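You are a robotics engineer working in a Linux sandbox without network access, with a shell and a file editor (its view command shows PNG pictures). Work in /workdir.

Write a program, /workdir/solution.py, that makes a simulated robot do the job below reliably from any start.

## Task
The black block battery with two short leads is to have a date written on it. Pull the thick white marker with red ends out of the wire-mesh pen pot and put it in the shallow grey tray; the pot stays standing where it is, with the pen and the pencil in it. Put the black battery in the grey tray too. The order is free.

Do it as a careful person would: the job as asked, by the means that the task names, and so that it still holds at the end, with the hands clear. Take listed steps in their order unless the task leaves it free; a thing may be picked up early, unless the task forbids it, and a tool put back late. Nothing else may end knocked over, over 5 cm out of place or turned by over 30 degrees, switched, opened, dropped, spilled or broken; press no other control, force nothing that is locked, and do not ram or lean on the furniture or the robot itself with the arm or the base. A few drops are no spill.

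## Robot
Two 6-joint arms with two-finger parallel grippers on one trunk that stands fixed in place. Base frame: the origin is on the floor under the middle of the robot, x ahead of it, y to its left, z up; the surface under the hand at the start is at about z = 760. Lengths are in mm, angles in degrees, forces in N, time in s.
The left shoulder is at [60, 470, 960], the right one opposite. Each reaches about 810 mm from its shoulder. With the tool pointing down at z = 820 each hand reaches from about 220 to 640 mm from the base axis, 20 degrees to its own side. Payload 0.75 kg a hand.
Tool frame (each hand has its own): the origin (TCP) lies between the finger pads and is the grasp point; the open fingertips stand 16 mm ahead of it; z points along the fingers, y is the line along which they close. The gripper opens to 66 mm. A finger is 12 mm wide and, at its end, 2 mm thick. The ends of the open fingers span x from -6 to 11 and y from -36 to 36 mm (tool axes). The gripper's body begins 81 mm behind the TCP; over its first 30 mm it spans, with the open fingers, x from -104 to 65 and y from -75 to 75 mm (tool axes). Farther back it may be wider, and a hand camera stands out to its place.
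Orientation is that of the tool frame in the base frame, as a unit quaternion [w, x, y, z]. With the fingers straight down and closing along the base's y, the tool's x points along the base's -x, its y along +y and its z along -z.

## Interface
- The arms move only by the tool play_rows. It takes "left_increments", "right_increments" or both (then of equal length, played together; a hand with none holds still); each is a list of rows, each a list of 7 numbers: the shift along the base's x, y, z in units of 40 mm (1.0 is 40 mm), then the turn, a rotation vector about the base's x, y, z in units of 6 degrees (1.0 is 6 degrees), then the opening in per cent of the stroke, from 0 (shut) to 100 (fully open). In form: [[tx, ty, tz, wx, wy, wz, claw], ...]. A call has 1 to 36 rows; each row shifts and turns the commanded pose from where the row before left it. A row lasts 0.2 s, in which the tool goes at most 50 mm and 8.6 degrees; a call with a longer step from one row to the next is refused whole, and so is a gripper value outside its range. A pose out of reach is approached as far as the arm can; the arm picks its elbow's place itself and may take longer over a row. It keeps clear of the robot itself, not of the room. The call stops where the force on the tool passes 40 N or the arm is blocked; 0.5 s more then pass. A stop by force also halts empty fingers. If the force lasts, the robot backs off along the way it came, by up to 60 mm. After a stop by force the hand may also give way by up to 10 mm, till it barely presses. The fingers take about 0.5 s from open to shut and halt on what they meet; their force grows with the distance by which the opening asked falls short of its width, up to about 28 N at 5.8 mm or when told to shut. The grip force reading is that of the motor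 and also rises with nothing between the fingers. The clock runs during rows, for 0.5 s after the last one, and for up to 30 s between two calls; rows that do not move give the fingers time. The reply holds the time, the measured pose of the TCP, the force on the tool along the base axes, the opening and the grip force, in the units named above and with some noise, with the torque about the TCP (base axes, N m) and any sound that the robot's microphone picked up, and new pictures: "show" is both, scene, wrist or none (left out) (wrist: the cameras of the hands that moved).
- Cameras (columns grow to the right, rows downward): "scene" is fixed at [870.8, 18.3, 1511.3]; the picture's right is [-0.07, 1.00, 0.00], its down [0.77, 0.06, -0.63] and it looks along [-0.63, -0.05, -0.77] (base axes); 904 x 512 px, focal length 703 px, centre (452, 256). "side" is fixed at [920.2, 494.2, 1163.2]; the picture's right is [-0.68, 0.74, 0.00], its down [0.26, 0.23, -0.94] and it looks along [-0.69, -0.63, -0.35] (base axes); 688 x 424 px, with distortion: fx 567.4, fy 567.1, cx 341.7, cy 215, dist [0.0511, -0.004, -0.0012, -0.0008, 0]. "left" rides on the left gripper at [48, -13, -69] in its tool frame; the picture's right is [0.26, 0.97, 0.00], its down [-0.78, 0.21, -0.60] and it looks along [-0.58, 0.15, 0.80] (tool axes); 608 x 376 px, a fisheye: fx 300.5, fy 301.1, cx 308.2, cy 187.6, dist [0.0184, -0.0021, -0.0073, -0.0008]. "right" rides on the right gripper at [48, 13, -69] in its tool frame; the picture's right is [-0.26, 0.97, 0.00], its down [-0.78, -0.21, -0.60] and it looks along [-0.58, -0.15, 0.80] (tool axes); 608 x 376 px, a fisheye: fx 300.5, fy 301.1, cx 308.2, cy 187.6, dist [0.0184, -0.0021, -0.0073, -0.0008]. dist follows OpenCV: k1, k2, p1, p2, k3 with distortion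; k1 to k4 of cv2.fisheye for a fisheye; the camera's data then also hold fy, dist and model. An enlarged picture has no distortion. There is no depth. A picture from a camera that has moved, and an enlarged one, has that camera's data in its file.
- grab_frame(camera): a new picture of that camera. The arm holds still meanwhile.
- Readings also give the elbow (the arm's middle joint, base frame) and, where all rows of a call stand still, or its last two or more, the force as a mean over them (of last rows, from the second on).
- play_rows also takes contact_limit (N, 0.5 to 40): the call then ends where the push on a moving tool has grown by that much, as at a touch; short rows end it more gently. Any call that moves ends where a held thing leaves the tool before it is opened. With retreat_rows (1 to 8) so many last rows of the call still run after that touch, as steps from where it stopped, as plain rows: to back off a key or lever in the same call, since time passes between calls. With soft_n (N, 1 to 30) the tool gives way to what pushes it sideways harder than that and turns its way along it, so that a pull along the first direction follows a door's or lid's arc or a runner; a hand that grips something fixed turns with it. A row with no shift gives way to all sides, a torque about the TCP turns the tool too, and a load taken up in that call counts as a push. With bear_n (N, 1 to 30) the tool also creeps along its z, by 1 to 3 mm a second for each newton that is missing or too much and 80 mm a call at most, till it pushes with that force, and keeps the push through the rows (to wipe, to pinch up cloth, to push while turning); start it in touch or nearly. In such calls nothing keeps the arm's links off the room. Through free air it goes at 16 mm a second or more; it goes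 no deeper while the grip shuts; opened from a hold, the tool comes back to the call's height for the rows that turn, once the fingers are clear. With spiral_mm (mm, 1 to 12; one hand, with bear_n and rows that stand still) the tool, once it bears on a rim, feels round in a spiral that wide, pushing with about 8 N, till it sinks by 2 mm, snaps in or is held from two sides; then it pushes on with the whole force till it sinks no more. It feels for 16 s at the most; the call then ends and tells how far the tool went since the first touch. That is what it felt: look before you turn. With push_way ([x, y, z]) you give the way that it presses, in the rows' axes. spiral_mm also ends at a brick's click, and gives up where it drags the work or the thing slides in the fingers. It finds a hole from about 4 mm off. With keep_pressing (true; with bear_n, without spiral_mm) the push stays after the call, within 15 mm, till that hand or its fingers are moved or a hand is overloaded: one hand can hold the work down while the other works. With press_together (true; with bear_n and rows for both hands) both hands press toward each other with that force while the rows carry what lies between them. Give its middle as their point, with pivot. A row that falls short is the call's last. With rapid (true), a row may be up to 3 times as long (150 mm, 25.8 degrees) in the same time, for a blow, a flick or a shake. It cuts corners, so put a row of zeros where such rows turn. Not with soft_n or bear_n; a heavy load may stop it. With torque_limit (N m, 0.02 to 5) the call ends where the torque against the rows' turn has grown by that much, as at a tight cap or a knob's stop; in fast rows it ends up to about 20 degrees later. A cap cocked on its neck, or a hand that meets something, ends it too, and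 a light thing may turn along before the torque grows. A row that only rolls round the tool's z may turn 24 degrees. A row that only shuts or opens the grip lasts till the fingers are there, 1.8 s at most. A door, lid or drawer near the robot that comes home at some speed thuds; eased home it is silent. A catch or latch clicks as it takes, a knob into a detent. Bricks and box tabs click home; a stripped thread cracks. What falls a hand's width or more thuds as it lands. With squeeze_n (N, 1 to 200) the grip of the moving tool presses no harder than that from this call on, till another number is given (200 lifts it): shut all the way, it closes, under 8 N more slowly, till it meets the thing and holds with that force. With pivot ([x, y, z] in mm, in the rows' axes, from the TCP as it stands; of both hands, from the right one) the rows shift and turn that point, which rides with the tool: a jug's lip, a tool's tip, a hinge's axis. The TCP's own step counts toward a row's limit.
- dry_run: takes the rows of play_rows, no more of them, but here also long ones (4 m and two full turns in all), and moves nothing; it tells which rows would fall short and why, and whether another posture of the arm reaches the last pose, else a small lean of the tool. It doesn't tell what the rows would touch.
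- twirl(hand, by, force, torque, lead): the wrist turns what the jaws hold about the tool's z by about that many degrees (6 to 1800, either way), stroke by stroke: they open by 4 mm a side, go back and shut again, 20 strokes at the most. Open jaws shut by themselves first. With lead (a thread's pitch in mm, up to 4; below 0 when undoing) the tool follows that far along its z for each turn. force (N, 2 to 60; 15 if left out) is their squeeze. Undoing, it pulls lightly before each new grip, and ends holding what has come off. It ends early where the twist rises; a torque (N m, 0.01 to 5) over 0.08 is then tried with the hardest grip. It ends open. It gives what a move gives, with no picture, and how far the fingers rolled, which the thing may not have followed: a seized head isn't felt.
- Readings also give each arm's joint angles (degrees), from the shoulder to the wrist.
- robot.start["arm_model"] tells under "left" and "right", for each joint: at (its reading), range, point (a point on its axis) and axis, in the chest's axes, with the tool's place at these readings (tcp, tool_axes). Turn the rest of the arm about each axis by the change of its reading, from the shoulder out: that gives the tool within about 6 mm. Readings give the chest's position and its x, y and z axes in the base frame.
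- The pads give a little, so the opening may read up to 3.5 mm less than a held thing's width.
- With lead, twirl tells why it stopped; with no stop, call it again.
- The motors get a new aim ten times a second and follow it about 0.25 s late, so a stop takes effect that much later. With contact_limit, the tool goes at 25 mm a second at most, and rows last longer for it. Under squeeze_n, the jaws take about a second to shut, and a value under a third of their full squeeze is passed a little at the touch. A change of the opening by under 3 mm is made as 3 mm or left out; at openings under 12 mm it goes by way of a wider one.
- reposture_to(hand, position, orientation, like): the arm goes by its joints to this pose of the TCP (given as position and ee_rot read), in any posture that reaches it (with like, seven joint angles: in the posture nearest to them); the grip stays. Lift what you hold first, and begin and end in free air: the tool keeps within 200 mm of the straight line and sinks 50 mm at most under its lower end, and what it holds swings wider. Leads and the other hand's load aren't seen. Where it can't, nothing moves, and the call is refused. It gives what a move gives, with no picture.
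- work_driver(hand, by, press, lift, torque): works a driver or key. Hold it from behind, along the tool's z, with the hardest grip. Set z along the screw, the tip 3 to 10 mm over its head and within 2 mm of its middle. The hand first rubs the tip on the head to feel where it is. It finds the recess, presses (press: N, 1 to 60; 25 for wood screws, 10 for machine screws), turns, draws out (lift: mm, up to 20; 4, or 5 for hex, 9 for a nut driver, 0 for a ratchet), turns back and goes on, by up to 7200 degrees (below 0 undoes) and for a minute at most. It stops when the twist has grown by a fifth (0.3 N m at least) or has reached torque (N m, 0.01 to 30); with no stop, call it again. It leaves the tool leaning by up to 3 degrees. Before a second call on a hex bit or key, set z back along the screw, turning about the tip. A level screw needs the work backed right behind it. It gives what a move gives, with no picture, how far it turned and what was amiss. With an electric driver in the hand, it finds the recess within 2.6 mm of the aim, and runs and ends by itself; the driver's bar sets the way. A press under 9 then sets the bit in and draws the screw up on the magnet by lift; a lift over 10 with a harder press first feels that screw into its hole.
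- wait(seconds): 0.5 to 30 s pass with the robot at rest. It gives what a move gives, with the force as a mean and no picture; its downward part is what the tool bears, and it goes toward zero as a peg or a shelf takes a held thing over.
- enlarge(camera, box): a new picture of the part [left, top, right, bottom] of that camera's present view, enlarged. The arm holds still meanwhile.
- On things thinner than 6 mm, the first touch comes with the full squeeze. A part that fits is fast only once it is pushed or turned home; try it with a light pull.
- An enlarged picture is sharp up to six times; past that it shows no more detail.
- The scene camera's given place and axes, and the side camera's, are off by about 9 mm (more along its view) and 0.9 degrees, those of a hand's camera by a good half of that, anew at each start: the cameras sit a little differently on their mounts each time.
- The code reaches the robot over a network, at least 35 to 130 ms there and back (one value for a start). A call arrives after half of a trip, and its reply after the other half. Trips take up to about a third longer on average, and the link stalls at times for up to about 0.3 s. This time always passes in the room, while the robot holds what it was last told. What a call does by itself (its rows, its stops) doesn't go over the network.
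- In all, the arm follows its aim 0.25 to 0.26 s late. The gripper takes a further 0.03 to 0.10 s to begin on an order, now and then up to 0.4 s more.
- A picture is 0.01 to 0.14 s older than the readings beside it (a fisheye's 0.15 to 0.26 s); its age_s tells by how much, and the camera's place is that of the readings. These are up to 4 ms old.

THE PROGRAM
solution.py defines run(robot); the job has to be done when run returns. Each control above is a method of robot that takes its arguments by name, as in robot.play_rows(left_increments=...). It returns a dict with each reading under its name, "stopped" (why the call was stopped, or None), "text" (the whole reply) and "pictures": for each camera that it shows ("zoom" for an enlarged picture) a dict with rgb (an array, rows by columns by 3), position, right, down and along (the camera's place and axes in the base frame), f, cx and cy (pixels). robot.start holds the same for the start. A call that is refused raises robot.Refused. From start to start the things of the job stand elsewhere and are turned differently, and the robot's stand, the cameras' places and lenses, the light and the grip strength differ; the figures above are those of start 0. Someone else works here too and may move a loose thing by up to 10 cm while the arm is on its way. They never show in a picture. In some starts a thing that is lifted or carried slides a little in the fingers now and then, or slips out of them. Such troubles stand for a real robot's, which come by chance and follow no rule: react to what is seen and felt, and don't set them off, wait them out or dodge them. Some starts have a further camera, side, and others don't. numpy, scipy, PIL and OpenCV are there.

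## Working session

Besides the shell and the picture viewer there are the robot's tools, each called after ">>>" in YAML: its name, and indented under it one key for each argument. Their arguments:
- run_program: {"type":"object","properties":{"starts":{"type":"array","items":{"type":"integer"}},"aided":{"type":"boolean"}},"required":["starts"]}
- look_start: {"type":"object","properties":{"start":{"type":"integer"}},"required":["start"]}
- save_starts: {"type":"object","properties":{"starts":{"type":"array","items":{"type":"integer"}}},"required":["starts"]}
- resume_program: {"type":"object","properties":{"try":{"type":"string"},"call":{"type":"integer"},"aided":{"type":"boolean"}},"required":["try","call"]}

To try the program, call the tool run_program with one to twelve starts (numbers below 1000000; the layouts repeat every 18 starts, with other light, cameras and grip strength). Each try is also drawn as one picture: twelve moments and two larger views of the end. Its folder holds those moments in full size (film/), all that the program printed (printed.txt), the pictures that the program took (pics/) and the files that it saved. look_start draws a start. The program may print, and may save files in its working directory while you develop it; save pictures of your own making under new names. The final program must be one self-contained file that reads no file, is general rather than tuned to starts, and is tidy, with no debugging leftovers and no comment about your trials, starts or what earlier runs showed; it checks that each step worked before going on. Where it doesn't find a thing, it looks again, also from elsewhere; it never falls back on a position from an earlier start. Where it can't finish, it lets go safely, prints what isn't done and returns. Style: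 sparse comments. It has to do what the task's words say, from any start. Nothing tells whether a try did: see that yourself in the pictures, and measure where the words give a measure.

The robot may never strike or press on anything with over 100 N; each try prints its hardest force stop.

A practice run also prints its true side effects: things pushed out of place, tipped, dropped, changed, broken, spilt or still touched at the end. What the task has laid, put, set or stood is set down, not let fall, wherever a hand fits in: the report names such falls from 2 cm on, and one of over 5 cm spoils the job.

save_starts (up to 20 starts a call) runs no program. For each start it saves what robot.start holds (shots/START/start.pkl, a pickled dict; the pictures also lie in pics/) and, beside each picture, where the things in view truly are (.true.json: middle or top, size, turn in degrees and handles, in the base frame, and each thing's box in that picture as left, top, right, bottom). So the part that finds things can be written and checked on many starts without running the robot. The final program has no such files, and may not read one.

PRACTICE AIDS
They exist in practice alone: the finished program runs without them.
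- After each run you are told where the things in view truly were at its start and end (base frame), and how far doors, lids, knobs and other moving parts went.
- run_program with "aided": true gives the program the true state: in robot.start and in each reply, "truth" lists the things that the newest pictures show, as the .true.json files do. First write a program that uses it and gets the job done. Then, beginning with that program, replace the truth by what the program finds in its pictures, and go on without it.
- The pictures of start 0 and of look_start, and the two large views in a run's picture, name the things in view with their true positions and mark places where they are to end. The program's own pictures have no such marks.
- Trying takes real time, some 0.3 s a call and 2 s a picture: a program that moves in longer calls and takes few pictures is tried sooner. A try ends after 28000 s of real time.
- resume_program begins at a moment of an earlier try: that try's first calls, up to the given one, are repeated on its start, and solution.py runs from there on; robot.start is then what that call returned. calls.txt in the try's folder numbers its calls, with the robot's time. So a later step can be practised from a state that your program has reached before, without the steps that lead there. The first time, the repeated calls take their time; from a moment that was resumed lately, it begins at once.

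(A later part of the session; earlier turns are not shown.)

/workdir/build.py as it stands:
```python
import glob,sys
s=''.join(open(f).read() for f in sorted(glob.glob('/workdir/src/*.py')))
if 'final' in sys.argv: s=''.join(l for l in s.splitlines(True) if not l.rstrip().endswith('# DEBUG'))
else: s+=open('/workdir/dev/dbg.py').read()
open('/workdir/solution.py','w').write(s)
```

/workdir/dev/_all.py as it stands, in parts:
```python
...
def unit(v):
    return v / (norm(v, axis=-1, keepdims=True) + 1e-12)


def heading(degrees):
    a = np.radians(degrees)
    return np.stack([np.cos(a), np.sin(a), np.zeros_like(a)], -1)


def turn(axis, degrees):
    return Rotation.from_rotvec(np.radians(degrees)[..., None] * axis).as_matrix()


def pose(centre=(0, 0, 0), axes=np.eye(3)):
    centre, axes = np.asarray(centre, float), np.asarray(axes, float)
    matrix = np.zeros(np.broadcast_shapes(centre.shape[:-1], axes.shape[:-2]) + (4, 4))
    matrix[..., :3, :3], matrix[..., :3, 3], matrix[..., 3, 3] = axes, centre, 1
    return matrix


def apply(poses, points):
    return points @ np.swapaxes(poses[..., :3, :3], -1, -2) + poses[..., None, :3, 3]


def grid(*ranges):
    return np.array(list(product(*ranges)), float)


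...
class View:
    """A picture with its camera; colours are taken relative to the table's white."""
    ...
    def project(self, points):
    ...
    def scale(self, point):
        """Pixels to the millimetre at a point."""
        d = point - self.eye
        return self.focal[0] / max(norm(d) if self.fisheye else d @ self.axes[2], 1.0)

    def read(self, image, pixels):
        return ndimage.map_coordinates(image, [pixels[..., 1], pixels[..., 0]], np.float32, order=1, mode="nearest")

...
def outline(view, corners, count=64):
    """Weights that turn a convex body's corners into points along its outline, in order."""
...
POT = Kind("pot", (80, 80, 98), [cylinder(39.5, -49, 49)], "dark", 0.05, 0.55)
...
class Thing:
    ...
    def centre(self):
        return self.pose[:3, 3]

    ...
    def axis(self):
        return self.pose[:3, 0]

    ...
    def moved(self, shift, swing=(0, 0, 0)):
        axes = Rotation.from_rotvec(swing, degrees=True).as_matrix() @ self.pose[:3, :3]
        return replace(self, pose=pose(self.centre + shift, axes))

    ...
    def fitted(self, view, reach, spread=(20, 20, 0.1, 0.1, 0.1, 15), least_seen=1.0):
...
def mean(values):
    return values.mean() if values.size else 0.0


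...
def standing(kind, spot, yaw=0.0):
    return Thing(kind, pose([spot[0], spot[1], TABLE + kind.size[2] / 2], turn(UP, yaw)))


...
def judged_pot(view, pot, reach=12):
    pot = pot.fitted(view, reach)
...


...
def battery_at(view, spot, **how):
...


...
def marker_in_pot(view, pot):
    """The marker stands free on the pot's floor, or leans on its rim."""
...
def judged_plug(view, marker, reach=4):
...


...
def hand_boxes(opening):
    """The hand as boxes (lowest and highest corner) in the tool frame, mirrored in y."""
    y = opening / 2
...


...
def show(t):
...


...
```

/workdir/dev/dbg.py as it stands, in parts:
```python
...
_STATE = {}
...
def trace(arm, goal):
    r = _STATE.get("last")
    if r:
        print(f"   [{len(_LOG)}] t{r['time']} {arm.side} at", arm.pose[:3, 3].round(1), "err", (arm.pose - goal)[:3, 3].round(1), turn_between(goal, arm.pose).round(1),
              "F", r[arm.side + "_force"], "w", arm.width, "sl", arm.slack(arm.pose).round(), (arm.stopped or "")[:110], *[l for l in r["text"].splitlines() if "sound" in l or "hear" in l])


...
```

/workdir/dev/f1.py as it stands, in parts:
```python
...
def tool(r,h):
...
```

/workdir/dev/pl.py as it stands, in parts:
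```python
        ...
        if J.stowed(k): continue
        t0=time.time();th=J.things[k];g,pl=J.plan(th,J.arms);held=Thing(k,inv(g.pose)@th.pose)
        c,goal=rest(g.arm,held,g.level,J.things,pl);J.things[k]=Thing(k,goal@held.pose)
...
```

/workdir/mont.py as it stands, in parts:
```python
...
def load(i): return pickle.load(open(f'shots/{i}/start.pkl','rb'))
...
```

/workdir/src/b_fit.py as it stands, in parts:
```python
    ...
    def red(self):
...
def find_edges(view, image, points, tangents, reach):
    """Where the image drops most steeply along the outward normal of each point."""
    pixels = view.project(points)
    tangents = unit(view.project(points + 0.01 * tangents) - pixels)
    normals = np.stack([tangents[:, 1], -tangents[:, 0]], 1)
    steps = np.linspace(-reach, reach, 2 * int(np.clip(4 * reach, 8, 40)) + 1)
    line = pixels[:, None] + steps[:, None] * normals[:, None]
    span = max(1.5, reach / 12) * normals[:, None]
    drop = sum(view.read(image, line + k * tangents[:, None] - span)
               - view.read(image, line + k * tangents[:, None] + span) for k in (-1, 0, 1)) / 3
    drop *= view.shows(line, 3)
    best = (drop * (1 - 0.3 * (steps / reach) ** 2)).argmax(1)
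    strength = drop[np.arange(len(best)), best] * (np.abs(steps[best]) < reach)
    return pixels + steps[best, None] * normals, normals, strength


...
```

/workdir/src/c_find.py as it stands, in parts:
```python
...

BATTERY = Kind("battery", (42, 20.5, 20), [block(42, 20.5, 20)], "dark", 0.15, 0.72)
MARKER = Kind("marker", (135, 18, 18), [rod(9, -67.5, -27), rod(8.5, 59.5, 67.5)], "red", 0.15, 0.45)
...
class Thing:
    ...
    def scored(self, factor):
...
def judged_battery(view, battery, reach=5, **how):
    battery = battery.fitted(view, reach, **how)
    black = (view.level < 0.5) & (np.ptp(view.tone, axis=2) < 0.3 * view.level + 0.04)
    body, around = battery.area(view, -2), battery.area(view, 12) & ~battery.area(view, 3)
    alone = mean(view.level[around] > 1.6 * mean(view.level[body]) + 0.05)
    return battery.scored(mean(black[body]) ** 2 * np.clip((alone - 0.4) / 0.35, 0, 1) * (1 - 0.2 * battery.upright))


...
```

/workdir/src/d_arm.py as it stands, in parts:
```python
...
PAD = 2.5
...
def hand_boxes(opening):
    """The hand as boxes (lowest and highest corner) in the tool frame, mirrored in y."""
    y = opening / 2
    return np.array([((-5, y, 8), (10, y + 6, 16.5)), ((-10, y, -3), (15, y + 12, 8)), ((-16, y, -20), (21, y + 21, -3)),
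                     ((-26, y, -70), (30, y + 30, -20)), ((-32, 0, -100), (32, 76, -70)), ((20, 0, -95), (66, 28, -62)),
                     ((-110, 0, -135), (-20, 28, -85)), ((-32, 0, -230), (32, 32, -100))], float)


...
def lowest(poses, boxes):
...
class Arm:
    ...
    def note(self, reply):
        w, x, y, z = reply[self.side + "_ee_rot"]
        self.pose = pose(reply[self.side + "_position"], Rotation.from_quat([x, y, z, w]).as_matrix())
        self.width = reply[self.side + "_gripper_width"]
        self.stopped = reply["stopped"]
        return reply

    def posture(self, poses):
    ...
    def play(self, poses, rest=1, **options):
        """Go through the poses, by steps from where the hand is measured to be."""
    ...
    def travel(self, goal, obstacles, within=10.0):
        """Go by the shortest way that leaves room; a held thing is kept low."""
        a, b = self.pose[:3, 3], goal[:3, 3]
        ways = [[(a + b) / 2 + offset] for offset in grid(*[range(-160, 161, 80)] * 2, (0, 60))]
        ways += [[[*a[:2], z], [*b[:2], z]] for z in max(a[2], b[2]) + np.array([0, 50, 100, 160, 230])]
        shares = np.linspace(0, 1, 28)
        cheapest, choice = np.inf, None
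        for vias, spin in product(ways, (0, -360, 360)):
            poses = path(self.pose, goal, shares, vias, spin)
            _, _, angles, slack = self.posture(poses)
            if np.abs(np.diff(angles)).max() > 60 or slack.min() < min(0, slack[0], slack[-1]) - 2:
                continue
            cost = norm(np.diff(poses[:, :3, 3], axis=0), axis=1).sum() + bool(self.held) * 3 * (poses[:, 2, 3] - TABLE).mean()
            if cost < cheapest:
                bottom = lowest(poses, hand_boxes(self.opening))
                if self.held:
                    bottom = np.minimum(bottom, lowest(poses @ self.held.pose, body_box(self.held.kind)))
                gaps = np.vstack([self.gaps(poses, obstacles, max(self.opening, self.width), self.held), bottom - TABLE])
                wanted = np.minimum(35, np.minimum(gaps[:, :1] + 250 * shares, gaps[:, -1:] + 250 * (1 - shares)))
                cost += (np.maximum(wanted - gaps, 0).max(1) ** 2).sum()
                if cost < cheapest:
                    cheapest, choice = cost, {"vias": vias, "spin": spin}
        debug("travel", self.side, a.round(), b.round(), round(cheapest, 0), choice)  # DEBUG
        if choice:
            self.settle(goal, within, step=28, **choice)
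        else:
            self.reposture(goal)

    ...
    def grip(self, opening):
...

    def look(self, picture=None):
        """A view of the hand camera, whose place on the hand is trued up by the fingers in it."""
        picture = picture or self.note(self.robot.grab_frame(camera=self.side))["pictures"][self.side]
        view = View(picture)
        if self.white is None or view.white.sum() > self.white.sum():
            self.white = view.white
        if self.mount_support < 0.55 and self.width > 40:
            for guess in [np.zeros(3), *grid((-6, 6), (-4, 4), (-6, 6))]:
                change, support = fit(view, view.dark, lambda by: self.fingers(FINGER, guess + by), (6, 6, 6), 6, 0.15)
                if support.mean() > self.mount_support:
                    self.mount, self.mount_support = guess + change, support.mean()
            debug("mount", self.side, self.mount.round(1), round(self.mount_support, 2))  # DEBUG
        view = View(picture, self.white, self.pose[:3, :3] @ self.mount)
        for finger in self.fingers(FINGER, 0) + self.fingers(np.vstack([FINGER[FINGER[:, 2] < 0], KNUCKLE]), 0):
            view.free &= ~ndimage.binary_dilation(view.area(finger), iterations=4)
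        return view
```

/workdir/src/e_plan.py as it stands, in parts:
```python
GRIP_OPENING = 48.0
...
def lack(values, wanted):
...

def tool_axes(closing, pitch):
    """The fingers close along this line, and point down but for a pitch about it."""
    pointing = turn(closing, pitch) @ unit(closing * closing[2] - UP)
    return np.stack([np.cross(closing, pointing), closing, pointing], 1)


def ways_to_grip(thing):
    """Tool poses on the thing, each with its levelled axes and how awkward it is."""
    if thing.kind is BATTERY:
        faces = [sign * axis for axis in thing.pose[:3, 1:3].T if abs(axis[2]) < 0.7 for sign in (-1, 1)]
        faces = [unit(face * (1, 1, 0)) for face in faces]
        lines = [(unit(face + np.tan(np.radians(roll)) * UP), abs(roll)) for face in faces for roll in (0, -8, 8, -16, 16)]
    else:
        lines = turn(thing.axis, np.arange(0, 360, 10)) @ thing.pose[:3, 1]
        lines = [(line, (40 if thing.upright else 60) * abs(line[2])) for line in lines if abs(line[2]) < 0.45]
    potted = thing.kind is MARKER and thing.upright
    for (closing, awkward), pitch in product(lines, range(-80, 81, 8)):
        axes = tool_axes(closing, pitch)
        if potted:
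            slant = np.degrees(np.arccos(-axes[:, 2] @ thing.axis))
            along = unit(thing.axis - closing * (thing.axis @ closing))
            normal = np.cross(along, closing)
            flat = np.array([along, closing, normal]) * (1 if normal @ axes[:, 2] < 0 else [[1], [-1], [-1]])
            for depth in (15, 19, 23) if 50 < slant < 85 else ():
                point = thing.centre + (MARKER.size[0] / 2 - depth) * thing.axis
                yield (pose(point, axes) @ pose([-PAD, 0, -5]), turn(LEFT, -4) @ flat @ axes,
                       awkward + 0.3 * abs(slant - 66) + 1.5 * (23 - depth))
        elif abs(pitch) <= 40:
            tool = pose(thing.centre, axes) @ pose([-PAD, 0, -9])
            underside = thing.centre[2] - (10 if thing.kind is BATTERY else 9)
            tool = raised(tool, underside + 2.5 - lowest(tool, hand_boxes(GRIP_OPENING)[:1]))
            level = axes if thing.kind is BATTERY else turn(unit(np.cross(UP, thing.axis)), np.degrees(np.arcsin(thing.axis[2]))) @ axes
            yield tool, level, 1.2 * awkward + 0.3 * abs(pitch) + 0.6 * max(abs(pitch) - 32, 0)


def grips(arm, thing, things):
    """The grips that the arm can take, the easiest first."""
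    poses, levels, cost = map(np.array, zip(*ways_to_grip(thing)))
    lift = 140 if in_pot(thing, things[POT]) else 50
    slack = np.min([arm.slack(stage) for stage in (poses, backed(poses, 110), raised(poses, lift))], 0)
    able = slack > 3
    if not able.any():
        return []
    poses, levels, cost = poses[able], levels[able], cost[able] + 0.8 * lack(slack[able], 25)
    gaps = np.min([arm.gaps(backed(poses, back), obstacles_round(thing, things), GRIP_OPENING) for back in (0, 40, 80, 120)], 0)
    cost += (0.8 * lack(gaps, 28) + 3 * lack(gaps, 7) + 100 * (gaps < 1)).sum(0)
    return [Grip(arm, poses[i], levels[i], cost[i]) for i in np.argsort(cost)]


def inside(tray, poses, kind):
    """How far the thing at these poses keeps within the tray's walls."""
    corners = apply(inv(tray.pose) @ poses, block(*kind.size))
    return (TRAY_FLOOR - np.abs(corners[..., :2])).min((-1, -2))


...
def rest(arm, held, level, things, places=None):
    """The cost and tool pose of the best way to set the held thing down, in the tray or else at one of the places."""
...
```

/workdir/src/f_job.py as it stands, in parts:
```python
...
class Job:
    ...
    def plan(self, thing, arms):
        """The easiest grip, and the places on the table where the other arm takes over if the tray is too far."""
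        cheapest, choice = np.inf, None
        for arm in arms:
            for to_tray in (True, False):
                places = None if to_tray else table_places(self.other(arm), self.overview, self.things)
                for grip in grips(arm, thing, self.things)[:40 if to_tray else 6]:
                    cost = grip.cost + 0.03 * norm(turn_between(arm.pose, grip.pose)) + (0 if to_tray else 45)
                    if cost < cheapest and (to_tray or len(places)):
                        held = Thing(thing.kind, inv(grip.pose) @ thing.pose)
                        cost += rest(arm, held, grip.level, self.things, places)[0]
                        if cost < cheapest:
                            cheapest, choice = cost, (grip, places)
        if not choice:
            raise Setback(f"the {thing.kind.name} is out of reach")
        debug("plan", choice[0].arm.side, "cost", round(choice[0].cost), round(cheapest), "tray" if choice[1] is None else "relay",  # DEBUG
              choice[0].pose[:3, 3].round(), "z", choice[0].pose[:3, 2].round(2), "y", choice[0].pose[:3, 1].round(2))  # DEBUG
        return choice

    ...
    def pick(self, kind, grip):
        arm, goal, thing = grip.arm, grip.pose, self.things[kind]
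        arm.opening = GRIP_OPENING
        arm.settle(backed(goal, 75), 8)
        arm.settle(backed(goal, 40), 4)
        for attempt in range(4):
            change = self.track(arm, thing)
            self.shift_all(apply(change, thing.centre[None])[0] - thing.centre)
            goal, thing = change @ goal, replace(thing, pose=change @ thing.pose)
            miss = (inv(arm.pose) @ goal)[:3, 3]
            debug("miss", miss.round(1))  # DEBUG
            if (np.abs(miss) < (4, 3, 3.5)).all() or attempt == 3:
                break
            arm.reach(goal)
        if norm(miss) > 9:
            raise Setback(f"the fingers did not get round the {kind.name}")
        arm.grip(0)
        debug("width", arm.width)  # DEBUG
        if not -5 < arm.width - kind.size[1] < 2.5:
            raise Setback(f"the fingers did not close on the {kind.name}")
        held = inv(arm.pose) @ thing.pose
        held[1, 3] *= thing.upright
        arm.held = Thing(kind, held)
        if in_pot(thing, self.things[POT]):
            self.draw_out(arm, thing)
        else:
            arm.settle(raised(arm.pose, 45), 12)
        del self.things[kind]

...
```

```bash
cd /workdir; cat > dev/m3.py <<'E'
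from lib import *
from f1 import tool
L=pickle.load(open('runs/004_start0/log.pkl','rb'));ims=[]
for k,(t,r) in enumerate(L):
    if t=='profz':
        p,R=tool(L[k-1][1],'left');v=View(r['pictures']['zoom']);g=L[k-1][1]['left_gripper_width']
        im=np.uint8(255*(v.picture['rgb'][...,::-1]/255)**.5).copy()
        for lo,hi in hand_boxes(g):
            for s in(1,-1):
                c=grid((lo[0],hi[0]),(s*lo[1],s*hi[1]),(lo[2],hi[2]));P=v.project(p+c@R.T).round().astype(np.int32)
                cv2.polylines(im,[cv2.convexHull(P)],True,(0,255,0),1)
        ims.append(cv2.resize(im,None,fx=650/im.shape[1],fy=650/im.shape[1],interpolation=cv2.INTER_AREA))
cv2.imwrite('v/a.png',grid_(ims,3))
E
cd dev; python m3.py
```

```text
(no output)
```

View /workdir/v/a.png

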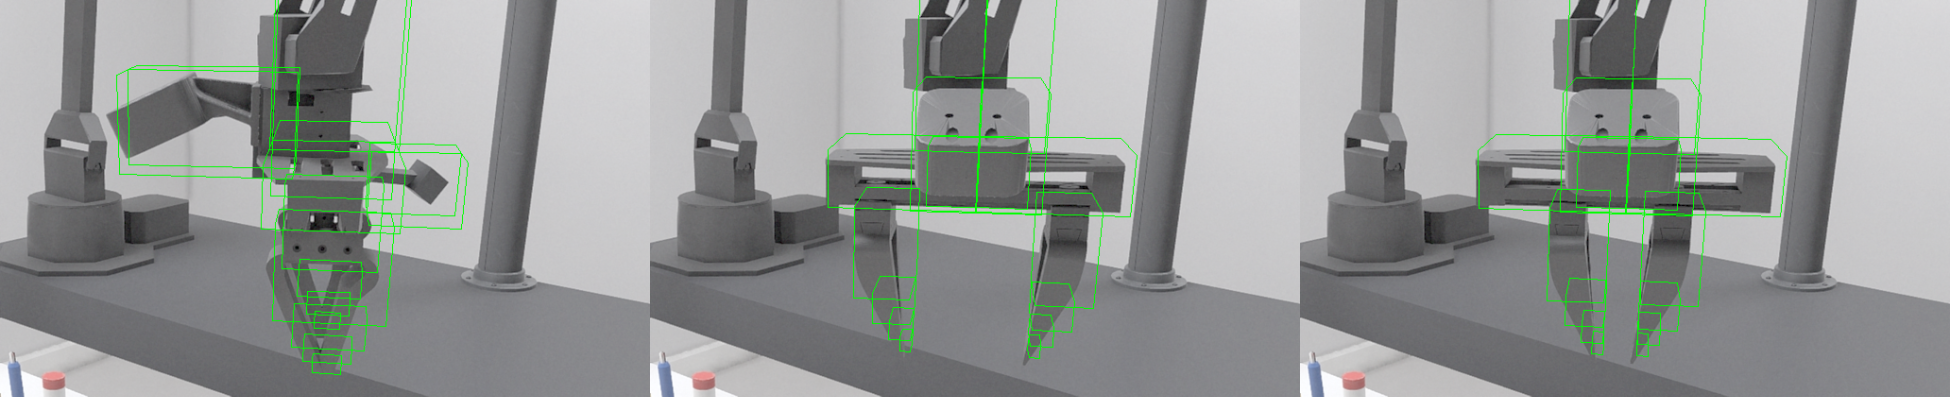

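```bash
cd /workdir; python - <<'E'
p='src/d_arm.py';s=open(p).read()
s=s.replace('((-32, 0, -100), (32, 76, -70))','((-21, 0, -99), (21, 76, -70))').replace('((-32, 0, -230), (32, 32, -100))','((-35, 0, -230), (33, 42, -88))')
open(p,'w').write(s)
p='src/e_plan.py';s=open(p).read()
a=s.index('def tool_axes');b=s.index('def grips')
s=s[:a]+'''def tool_axes(closing, pitch):
    """The fingers close along these lines, and point down but for a pitch about them."""
    pointing = (turn(closing, pitch) @ unit(closing * closing[:, 2:] - UP)[..., None])[..., 0]
    return np.stack([np.cross(closing, pointing), closing, pointing], -1)


def grips_from_above(thing):
    """Tool poses on a thing that lies on its side (or a battery on its end), their levelled axes and costs."""
    sides = [axis for axis in thing.pose[:3, 1:3].T if abs(axis[2]) < 0.7] if thing.kind is BATTERY else [np.cross(UP, thing.axis)]
    bearings = [np.degrees(np.arctan2(side[1], side[0])) + flip for side in sides for flip in (0, 180)]
    skews = (0, -12, 12, -24, 24) if thing.kind is BATTERY else (0,)
    bearing, skew, roll, pitch, shift = grid(bearings, skews, (0, -8, 8, -16, 16), range(-40, 41, 8), (0, -8, 8)).T
    axes = tool_axes(unit(heading(bearing + skew) + np.tan(np.radians(roll))[:, None] * UP), pitch)
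    poses = pose(thing.centre + shift[:, None] * thing.axis, axes) @ pose([-PAD, 0, -9])
    underside = thing.centre[2] - thing.kind.size[2] / 2
    poses[:, 2, 3] += underside + 2.5 - lowest(poses, hand_boxes(GRIP_OPENING)[:1])
    slope = 0 if thing.kind is BATTERY else np.degrees(np.arcsin(thing.axis[2]))
    cost = np.abs([skew, roll, pitch, shift]).T @ (0.9, 1.2, 0.3, 0.8) + lack(32 - np.abs(pitch), 0)
    return poses, turn(unit(np.cross(UP, thing.axis)), slope) @ axes, cost


def grips_from_beside(marker):
    """Tool poses across the top of a standing marker, the axes that lay it flat, foot first, and costs."""
    spin, pitch, depth = grid(range(0, 360, 10), range(-80, 81, 6), (15, 19, 23)).T
    closing = turn(marker.axis, spin) @ marker.pose[:3, 1]
    axes = tool_axes(closing, pitch)
    slant = np.degrees(np.arccos(-axes[:, :, 2] @ marker.axis))
    poses = pose(marker.centre + (MARKER.size[0] / 2 - depth)[:, None] * marker.axis, axes) @ pose([-PAD, 0, -5])
    up = -unit(axes[:, :, 2] + np.cos(np.radians(slant))[:, None] * marker.axis)
    flat = np.stack([np.broadcast_to(marker.axis, up.shape), np.cross(up, marker.axis), up], 1)
    cost = 40 * np.abs(closing[:, 2]) + 0.3 * np.abs(slant - 66) + 1.5 * (23 - depth)
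    usable = (slant > 50) & (slant < 85) & (np.abs(closing[:, 2]) < 0.45)
    return poses[usable], (turn(LEFT, -4) @ flat @ axes)[usable], cost[usable]


'''+s[b:]
s=s.replace('map(np.array, zip(*ways_to_grip(thing)))','grips_from_beside(thing) if thing.kind is MARKER and thing.upright else grips_from_above(thing)')
open(p,'w').write(s)
p='src/f_job.py';s=open(p).read()
s=s.replace('[:40 if to_tray else 6]','[:80 if to_tray else 6]')
s=s.replace('''        held = inv(arm.pose) @ thing.pose
        held[1, 3] *= thing.upright
        arm.held = Thing(kind, held)
''','''        arm.held = squeezed(thing, arm.pose)
''').replace('''                        held = Thing(thing.kind, inv(grip.pose) @ thing.pose)
                        cost += rest(arm, held, grip.level''','''                        cost += rest(arm, squeezed(thing, grip.pose), grip.level''')
open(p,'w').write(s)
p='src/e_plan.py';s=open(p).read()
s=s.replace('''def inside(''','''def squeezed(thing, tool):
    """The thing in the tool frame, once the pads have lined it up between them."""
    held = Thing(thing.kind, inv(tool) @ thing.pose)
    held = held.moved(0, unit(np.cross(LEFT, held.axis)) * np.degrees(np.arcsin(held.axis[1])))
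    return held.moved(-held.centre[1] * LEFT)


def inside(''')
open(p,'w').write(s)
E
sed -i 's/held=Thing(k,inv(g.pose)@th.pose)/held=squeezed(th,g.pose)/' dev/pl.py; cd dev; OMP_NUM_THREADS=1 python pl.py 0 4 5 6 8 14 | cut -c1-170; cd ..; python build.py
```

```text
--- 0
[0] plan right cost 0 46 relay [ 496. -197.  779.] z [ 0.  0. -1.] y [0.22 0.97 0.  ]
      battery gaps [240. 225.  30.  77.] sl 74.0 ->  battery(348,-2,770 yaw-163 el0 s0.00) in -99.0 sl 34.0 gaps [56. 34. 27. 48.] 1.5s
[0] plan left cost 2 11 tray [344.  -3. 780.] z [ 0.13  0.04 -0.99] y [ 0.29 -0.96  0.  ]
      battery gaps [39. 32. 34. 57.] sl 54.0 ->  battery(422,190,774 yaw-80 el0 s0.00) in 27.0 sl 90.0 gaps [162.  30.  72.  87.] 1.7s
[0] plan left cost 34 48 tray [471. -29. 883.] z [ 0.17 -0.95 -0.28] y [0.98 0.17 0.  ]
      marker gaps [202.  62. 112.   7.  18.] sl 39.0 ->  marker(442,144,775 yaw15 el4 s0.00) in 28.0 sl 40.0 gaps [197.  18.  97.  17.] 3.2s
--- 4
[0] plan right cost 49 63 tray [ 454. -182.  786.] z [ 0.23  0.49 -0.84] y [-0.78  0.61  0.14]
      battery gaps [178. 199.   9.  51.] sl 20.0 ->  battery(345,129,775 yaw-98 el-2 s0.00) in 26.0 sl 30.0 gaps [87. 14. 40. 73.] 2.4s
[0] plan left cost 32 45 tray [422. -79. 884.] z [-0.   -0.93 -0.37] y [ 1. -0.  0.]
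      marker gaps [170.  75. 112.   8.  17.] sl 57.0 ->  marker(396,166,774 yaw-22 el4 s0.00) in 28.0 sl 38.0 gaps [156.  13. 121.  22.] 2.9s
--- 5
[0] plan right cost 58 64 tray [ 450. -180.  786.] z [ 0.22  0.5  -0.84] y [-0.8   0.58  0.14]
      battery gaps [174. 147.  10.  50.] sl 21.0 ->  battery(347,108,775 yaw-149 el-4 s0.00) in 27.0 sl 45.0 gaps [60. 25. 84. 99.] 0.8s
[0] plan left cost 31 54 tray [421. -77. 879.] z [ 0.16 -0.89 -0.44] y [-0.98 -0.17  0.  ]
      marker gaps [159.  33.  57.   8.  17.] sl 33.0 ->  marker(328,62,775 yaw0 el4 s0.00) in 28.0 sl 35.0 gaps [93. 14. 45.  9.] 3.9s
--- 6
[0] plan right cost 12 59 relay [ 436. -140.  781.] z [ 0.17  0.21 -0.96] y [-0.78  0.63  0.  ]
      battery gaps [166. 185.  19.  65.] sl 42.0 ->  battery(316,-2,770 yaw-144 el0 s0.00) in -125.0 sl 57.0 gaps [46. 87. 34. 64.] 1.3s
[0] plan left cost 0 8 tray [314.  -3. 779.] z [ 0.  0. -1.] y [ 0.59 -0.81  0.  ]
      battery gaps [38. 70. 47. 79.] sl 61.0 ->  battery(374,190,774 yaw-152 el0 s0.00) in 26.0 sl 63.0 gaps [ 84.  27.  95. 112.] 1.7s
[0] plan left cost 39 57 tray [473.  20. 883.] z [-0.17 -0.95 -0.28] y [ 0.98 -0.17  0.  ]
      marker gaps [231.  61. 108.   6.  14.] sl 51.0 ->  marker(407,228,775 yaw128 el4 s0.00) in 29.0 sl 24.0 gaps [ 93.  18. 131.  17.] 3.7s
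--- 8
[0] plan right cost 40 63 tray [ 383. -152.  787.] z [ 0.1   0.57 -0.82] y [ 0.8  -0.54 -0.28]
      battery gaps [ 97. 170.  29.  70.] sl 28.0 ->  battery(415,129,775 yaw-147 el-3 s0.00) in 37.0 sl 24.0 gaps [85. 10. 83. 97.] 2.2s
[0] plan left cost 36 64 tray [472. -78. 879.] z [-0.   -0.94 -0.34] y [-1.  0.  0.]
      marker gaps [214.  29.  55.   7.  13.] sl 44.0 ->  marker(410,184,774 yaw142 el4 s0.00) in 28.0 sl 18.0 gaps [101.  17. 196.   8.] 3.6s
--- 14
[0] plan right cost 37 56 tray [ 389. -190.  783.] z [ 0.53  0.1  -0.84] y [ 0.39 -0.91  0.14]
      battery gaps [ 38. 148.  13.  51.] sl 17.0 ->  battery(428,77,774 yaw-149 el0 s0.00) in 26.0 sl 27.0 gaps [76. 12. 47. 60.] 2.0s
[0] plan left cost 38 52 tray [421. -78. 883.] z [ 0.16 -0.93 -0.34] y [-0.98 -0.17  0.  ]
      marker gaps [157.  24.  29.  11.  18.] sl 37.0 ->  marker(428,150,775 yaw135 el4 s0.00) in 29.0 sl 26.0 gaps [125.  15. 162.  20.] 2.8s
```

>>> run_program:
  starts: [0]
  aided: true

```text
start 0: the program crashed; ended at 10 s after 8 calls; force stops 0; side effects: none; picture: runs/009_start0/film.png
truly, at the start (base frame, mm): marker pen middle [472.0, -33.0, 831.0], turned 17.0 degrees; parts tray top [439.0, 168.0, 764.0], turned 7.0 degrees; torch battery middle [502.0, -193.0, 770.0], turned -13.0 degrees; pen middle [469.0, -78.0, 835.0], turned 92.0 degrees; pencil middle [498.0, -66.0, 849.0], turned 151.0 degrees; pen pot middle [470.0, -50.0, 809.0], turned -90.0 degrees; parts tray middle [439.0, 168.0, 772.0], turned 7.0 degrees; torch tail cap middle [620.0, 270.0, 844.0], turned -90.0 degrees; stylus middle [570.0, -350.0, 764.0], turned 75.0 degrees; torch reflector middle [661.0, -207.0, 777.0], turned -58.0 degrees; pocket torch middle [620.0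, 270.0, 798.0], turned -90.0 degrees; treble knob middle [599.0, 102.0, 771.0], turned to 50.0 degrees (shut -135.0, open 135.0); black lamp wire middle [689.0, -187.0, 782.0]; red clip jaw middle [680.0, -128.0, 767.0], turned to -0.0 degrees (shut 0.0, open 14.0); red clip middle [679.0, -129.0, 764.0], turned 164.0 degrees; yellow lamp wire middle [695.0, -197.0, 779.0]
truly, at the end (base frame, mm): marker pen middle [472.0, -33.0, 831.0], turned 17.0 degrees; parts tray top [439.0, 168.0, 764.0], turned 7.0 degrees; torch battery middle [502.0, -193.0, 770.0], turned -13.0 degrees; pen middle [469.0, -78.0, 835.0], turned 92.0 degrees; pencil middle [498.0, -66.0, 849.0], turned 151.0 degrees; pen pot middle [470.0, -50.0, 809.0], turned -90.0 degrees; torch reflector middle [661.0, -207.0, 777.0], turned -58.0 degrees; stylus middle [570.0, -350.0, 764.0], turned 75.0 degrees; black lamp wire middle [689.0, -187.0, 782.0]; yellow lamp wire middle [695.0, -197.0, 779.0]; red lamp wire middle [698.0, -200.0, 781.0]; red clip jaw middle [680.0, -128.0, 767.0], turned to -0.0 degrees (shut 0.0, open 14.0); switch cap middle [688.0, -215.0, 761.0], turned -132.0 degrees; red clip middle [679.0, -129.0, 764.0], turned 164.0 degrees; red torch lead middle [700.0, -155.0, 775.0]; torch switch board middle [720.0, -161.0, 773.0], turned -146.0 degrees
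truly, parts that move: treble knob turns from -135 (shut) to 135 (open) degrees: 50 at the start, 50 to 50 on the way, 50 at the end; red clip jaw turns from 0 (shut) to 14 (open) degrees: -0 at the start, -0 to -0 on the way, -0 at the end; bass knob turns from -135 (shut) to 135 (open) degrees: -0 at the start, -0 to -0 on the way, -0 at the end
      TRUE marker pen [472. -33. 831.] yaw 17.0 tilt 90
      TRUE torch battery [ 502. -193.  770.] yaw -13.0 tilt 0
      TRUE pen pot [470. -50. 809.] yaw -90.0 tilt 0
      TRUE parts tray [439. 168. 772.] yaw 7.0 tilt 0
[3] seen scene tray(438,166,773 yaw7 el0 s0.66) pot(469,-56,809 yaw0 el0 s0.80) marker(471,-41,832 yaw71 el90 s0.61) battery(490,-207,770 yaw166 el0 s0.58)
[5] seen side tray(454,176,772 yaw7 el0 s0.72) pot(485,-42,809 yaw9 el0 s0.91) battery(505,-193,770 yaw166 el0 s0.93)
[5] plan right cost 0 45 relay [ 491. -204.  779.] z [ 0.  0. -1.] y [0.24 0.97 0.  ]
[5] travel left [ 366.  202. 1033.] [ 302.  534. 1030.] 338.0 {'vias': [array([ 333.84072829,  368.35238064, 1031.35      ])], 'spin': 0}
   [6] t7.8 left at [ 303.4  534.3 1032.6] err [ 1.8 -0.1  2.5] [-0.8  0.1  0.1] F [10.8, 2.1, 3.2] w 66.1 sl 81.0 
[6] travel right [ 385. -161.  982.] [ 476. -200.  889.] 190.0 {'vias': [array([ 430.89587512, -180.87291067,  995.29795969])], 'spin': 0}
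   [7] t9.9 right at [ 476.3 -199.4  895.4] err [-0.2  0.9  6.4] [ 0.5 -0.6  0.3] F [2.5, 2.0, 6.1] w 66.1 sl 88.0 
Traceback (most recent call last):
  File "solution.py", line 1167, in run
    job.work()
    ~~~~~~~~^^
  File "solution.py", line 1151, in work
    grip, places = self.approach(kind)
                   ~~~~~~~~~~~~~^^^^^^
  File "solution.py", line 1049, in approach
    thing, hover = self.seek(arm, thing), grip
                   ~~~~~~~~~^^^^^^^^^^^^
  File "solution.py", line 1008, in seek
    view = arm.look()
  File "solution.py", line 697, in look
    picture = picture or self.note(self.robot.grab_frame(camera=self.side))["pictures"][self.side]
                         ~~~~~~~~~^^^^^^^^^^^^^^^^^^^^^^^^^^^^^^^^^^^^^^^^^
  File "solution.py", line 556, in note
    w, x, y, z = reply[self.side + "_ee_rot"]
                 ~~~~~^^^^^^^^^^^^^^^^^^^^^^^
KeyError: 'right_ee_rot'
```

```bash
cd /workdir; wc -l src/*.py solution.py; python - <<'E'
p='src/d_arm.py';s=open(p).read()
s=s.replace('''    def look(self, picture=None):''','''    def look(self):''').replace('''picture = picture or self.note(self.robot.grab_frame(camera=self.side))["pictures"][self.side]''','''self.play(self.pose[None], rest=0, show="wrist")
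        picture = self.pictures[self.side]''')
s=s.replace('''        self.stopped = reply["stopped"]
        return reply
''','''        self.stopped, self.pictures = reply["stopped"], reply.get("pictures")
''')
open(p,'w').write(s)
E
cat > dev/rl.py <<'E'
from lib import *
import json,glob
def runlog(d):
    L=[];f=open(f'/workdir/runs/{d}/log.pkl','rb')
    while True:
        try: L.append(pickle.load(f))
        except EOFError: return L
def pic(d,L,k,c=None):
    P=L[k][2]['pictures'];c=c or list(P)[0];p=dict(P[c]);p['rgb']=cv2.imread(f'/workdir/runs/{d}/pics/{k:03d}_{c}.png')[...,::-1].copy();return p
def overlay(v,things,w=600):
    im=np.uint8(255*np.clip(v.picture['rgb']/v.white.mean()*.8,0,1)**.8)[...,::-1].copy();im[~v.free]//=2;im[~v.free,0]+=60
    k=w/im.shape[1];im=cv2.resize(im,None,fx=k,fy=k,interpolation=cv2.INTER_AREA)
    for t,col in zip(things,[(0,255,0),(0,0,255),(255,0,0),(0,255,255)]*5):
      for part in t.kind.parts:
        c=apply(t.pose,part);m,_=outline(v,c,50)
        for p in (v.project(m@c)+.5)*k-.5:
            if np.abs(p).max()<1e4: cv2.circle(im,(int(round(p[0])),int(round(p[1]))),1,col,-1)
    return im
E
ls runs/009_start0/pics/*.png; cd dev; python - <<'E'
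from rl import *
d='009_start0';L=runlog(d);print([(i,l[0]) for i,l in enumerate(L)])
v=View(pic(d,L,1));ims=[]
z=View(pic(d,L,3),v.white);b=battery_at(z,np.array([490,-207,770.]));print(show(b),show(b.fitted(z,2)),show(b.fitted(z,4,(20,20,10,1,1,15))));ims.append(overlay(z,[b]))
z=View(pic(d,L,2),v.white);p=judged_pot(z,standing(POT,[469,-56]));m=marker_in_pot(z,p);print(show(p),show(m),show(judged_plug(z,m)));ims.append(overlay(z,[p,m]))
cv2.imwrite('v/a.png',grid_(ims,2))
E
```

```text
   128 src/a_view.py
    92 src/b_fit.py
   256 src/c_find.py
   234 src/d_arm.py
   170 src/e_plan.py
   291 src/f_job.py
  1223 solution.py
  2394 total
runs/009_start0/pics/000_left.png
runs/009_start0/pics/000_right.png
runs/009_start0/pics/000_scene.png
runs/009_start0/pics/000_side.png
runs/009_start0/pics/001_scene.png
runs/009_start0/pics/002_zoom.png
runs/009_start0/pics/003_zoom.png
runs/009_start0/pics/004_side.png
runs/009_start0/pics/005_zoom.png
runs/009_start0/pics/009_right.png
[(0, 'start'), (1, 'grab_frame'), (2, 'enlarge'), (3, 'enlarge'), (4, 'grab_frame'), (5, 'enlarge'), (6, 'play_rows'), (7, 'play_rows'), (8, 'grab_frame')]
battery(490,-207,770 yaw166 el0 s0.58) battery(490,-207,770 yaw166 el0 s0.60) battery(490,-207,770 yaw166 el0 s0.60)
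pot(470,-56,809 yaw1 el0 s0.64) marker(471,-41,832 yaw73 el90 s0.61) marker(474,-40,836 yaw71 el90 s0.97)
```

View /workdir/v/a.png

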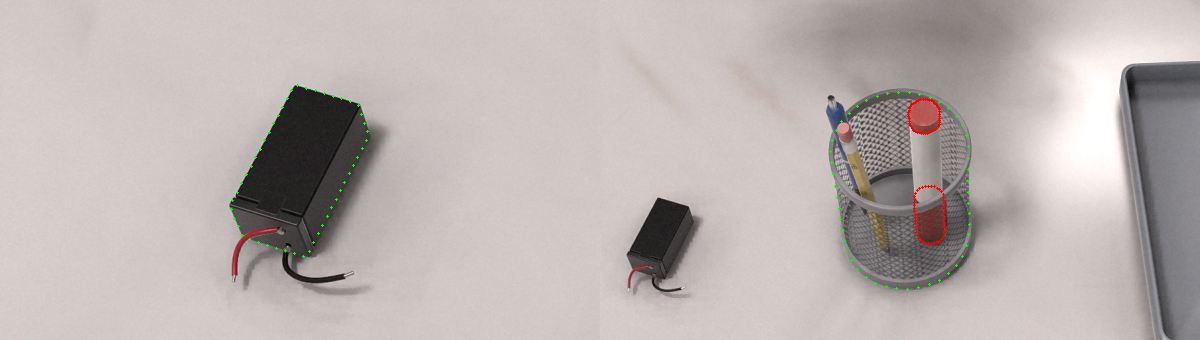

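```bash
cd /workdir; python - <<'E'
p='src/b_fit.py';s=open(p).read()
s=s.replace("span = max(1.5, reach / 12) * normals[:, None]","span = max(1.5, reach / 12, 0.7 * view.scale(points.mean(0))) * normals[:, None]")
open(p,'w').write(s)
p='src/c_find.py';s=open(p).read()
s=s.replace('''    return battery.scored(mean(black[body]) ** 2 * np.clip((alone - 0.4) / 0.35, 0, 1) * (1 - 0.2 * battery.upright))''',
'''    lead = min(1.0, (view.red[around | body] > 0.25).sum() / view.scale(battery.centre) ** 2 / 6)
    return battery.scored(mean(black[body]) ** 2 * np.clip((alone - 0.4) / 0.35, 0, 1)
                          * (0.9 + 0.1 * lead) * (1 - 0.2 * battery.upright))''')
s=s.replace('"dark", 0.15, 0.72)','"dark", 0.12, 0.72)')
open(p,'w').write(s)
p='dev/rl.py';s=open(p).read()
s=s.replace("p['rgb']=cv2.imread(f'/workdir/runs/{d}/pics/{k:03d}_{c}.png')","n=sum(c in l[2]['pictures'] for l in L[:k]);p['rgb']=cv2.imread(sorted(glob.glob(f'/workdir/runs/{d}/pics/*_{c}.png'))[n])")
open(p,'w').write(s)
p='dev/dbg.py';s=open(p).read()
s=s.replace('''    r = _STATE.get("last")
    if r:''','''    r = _STATE.get("last")
    if r and not r.get("pictures"):''')
open(p,'w').write(s)
E
sed -i 's/round(cheapest, 0), choice)  # DEBUG/round(cheapest, 0), choice and (np.round(choice["vias"]).tolist(), choice["spin"]))  # DEBUG/' src/d_arm.py; python build.py
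```

```text
(no output)
```

>>> run_program:
  starts: [0]
  aided: true

```text
start 0: the program ran to its end; ended at 168 s after 105 calls; force stops 0; side effects: none; picture: runs/010_start0/film.png
truly, at the start (base frame, mm): marker pen middle [472.0, -33.0, 831.0], turned 17.0 degrees; parts tray top [439.0, 168.0, 764.0], turned 7.0 degrees; torch battery middle [502.0, -193.0, 770.0], turned -13.0 degrees; pen middle [469.0, -78.0, 835.0], turned 92.0 degrees; pencil middle [498.0, -66.0, 849.0], turned 151.0 degrees; pen pot middle [470.0, -50.0, 809.0], turned -90.0 degrees; parts tray middle [439.0, 168.0, 772.0], turned 7.0 degrees; torch tail cap middle [620.0, 270.0, 844.0], turned -90.0 degrees; stylus middle [570.0, -350.0, 764.0], turned 75.0 degrees; torch reflector middle [661.0, -207.0, 777.0], turned -58.0 degrees; pocket torch middle [620.0, 270.0, 798.0], turned -90.0 degrees; treble knob middle [599.0, 102.0, 771.0], turned to 50.0 degrees (shut -135.0, open 135.0); black lamp wire middle [689.0, -187.0, 782.0]; red clip jaw middle [680.0, -128.0, 767.0], turned to -0.0 degrees (shut 0.0, open 14.0); red clip middle [679.0, -129.0, 764.0], turned 164.0 degrees; yellow lamp wire middle [695.0, -197.0, 779.0]
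truly, at the end (base frame, mm): marker pen middle [436.0, 204.0, 773.0], turned 17.0 degrees; parts tray top [436.0, 176.0, 764.0], turned 6.0 degrees; torch battery middle [475.0, 149.0, 774.0], turned -89.0 degrees; stylus middle [570.0, -350.0, 764.0], turned 75.0 degrees; block battery middle [555.0, -529.0, 768.0], turned 82.0 degrees; pen middle [469.0, -78.0, 835.0], turned 92.0 degrees; pencil middle [498.0, -66.0, 849.0], turned 151.0 degrees; glass fuse middle [556.0, -610.0, 763.0], turned -75.0 degrees
truly, parts that move: treble knob turns from -135 (shut) to 135 (open) degrees: 50 at the start, 50 to 50 on the way, 50 at the end; red clip jaw turns from 0 (shut) to 14 (open) degrees: -0 at the start, -0 to -0 on the way, -0 at the end; bass knob turns from -135 (shut) to 135 (open) degrees: -0 at the start, -0 to -0 on the way, -0 at the end; torch slide switch slides from 0 (shut) to 4 (open) mm: 0 at the start, 0 to 0 on the way, 0 at the end; volume knob turns from 0 (shut) to 270 (open) degrees: 70 at the start, 70 to 70 on the way, 70 at the end; pocket torch switch slides from 0 (shut) to 6 (open) mm: -0 at the start, -0 to -0 on the way, -0 at the end; cell tester sliding contact slides from 0 (shut) to 12 (open) mm: 0 at the start, 0 to 0 on the way, 0 at the end
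806.] yaw 14.0 tilt 115
   [87] t133.5 left at [395.  187.4 805.3] err [-0.1 -0.   0.2] [-0.2 -0.2 -0.1] F [2.8, -2.2, 5.2] w 12.9 sl 54.0 
      TRUE marker pen [441. 195. 781.] yaw 14.0 tilt 115
   [88] t135.6 left at [394.6 187.1 778.5] err [-0.5 -0.3  4.4] [-0.  -0.3 -0.3] F [-2.3, 2.0, 2.1] w 12.9 sl 48.0 stopped in row 5 (left hand): the force on the tool changed by as much as was asked; the commanded pose now li
[88] above -2.6
      TRUE marker pen [437. 204. 773.] yaw 17.0 tilt 144
      TRUE torch battery [476. 149. 774.] yaw -89.0 tilt 0
      TRUE parts tray [437. 176. 772.] yaw 6.0 tilt 0
   [89] t137.0 left at [394.7 186.9 778.8] err [ 0.1 -0.2  0.3] [-0.1  0.1 -0.2] F [-0.8, 1.6, 0.4] w 31.9 sl 48.0 
   [90] t139.0 left at [375.1 185.4 854.9] err [ -1.3   3.3 -11.9] [1.2 1.1 0.5] F [0.6, 0.8, -10.3] w 31.9 sl 72.0 
[90] travel left [375. 185. 855.] [ 302.  534. 1030.] 397.0 ([[338.0, 360.0, 942.0]], 0)
   [91] t146.5 left at [ 303.4  527.2 1045.2] err [ 1.8 -7.2 15.1] [2.1 2.8 0.3] F [-9.5, -2.3, -7.0] w 31.9 sl 72.0 
[95] seen scene tray(434,174,772 yaw7 el0 s0.66) pot(469,-56,809 yaw0 el0 s0.78) marker(426,196,769 yaw-162 el2 s0.27) battery(462,153,770 yaw91 el-0 s0.66)
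[98] seen side tray(451,184,772 yaw6 el0 s0.71) pot(485,-40,809 yaw8 el-0 s0.92) marker(504,-58,830 yaw21 el78 s0.00) battery(476,160,770 yaw91 el-0 s0.86)
[98] travel left [ 303.  527. 1045.] [ 379.  181. 1010.] 356.0 ([[341.0, 354.0, 1028.0]], 0)
   [99] t153.0 left at [ 379.7  184.6 1009.4] err [ 1.   3.7 -0.7] [-0.4  1.   0.4] F [-10.1, 10.0, -3.5] w 65.8 sl 89.0 
[100] seen None tray(437,177,772 yaw-173 el0 s0.56) pot(650,-115,809 yaw-1 el-0 s0.16)
[100] travel left [ 380.  184. 1010.] [ 480.  379. 1010.] 219.0 ([[430.0, 282.0, 1010.0]], 0)
   [101] t156.8 left at [ 478.1  375.6 1009.7] err [-2.3 -3.3 -0.4] [ 0.5 -0.6 -0.3] F [-13.9, 2.7, -4.9] w 65.8 sl 91.0 
[102] seen None pot(546,490,809 yaw1 el0 s0.14)
[102] travel left [ 478.  376. 1010.] [ 192.   60. 1010.] 426.0 ([[335.0, 218.0, 1010.0]], 0)
   [103] t162.1 left at [ 192.9   66.1 1009.6] err [ 1.3  5.8 -0.5] [0.2 0.4 0.6] F [-4.1, 13.1, -3.2] w 65.8 sl 58.0 
[104] seen None tray(431,184,772 yaw6 el-0 s0.45) pot(424,9,809 yaw-1 el-0 s0.15) marker(439,209,767 yaw-163 el-0 s0.65)
[104] travel left [ 193.   66. 1009.] [ 302.  534. 1030.] 482.0 ([[247.0, 300.0, 1020.0]], 0)
   [105] t167.8 left at [ 300.3  527.7 1032.8] err [-1.3 -6.7  2.7] [-0.  -0.6 -0.5] F [-9.4, -2.7, -6.9] w 65.8 sl 82.0 
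Both lie in the tray.
```

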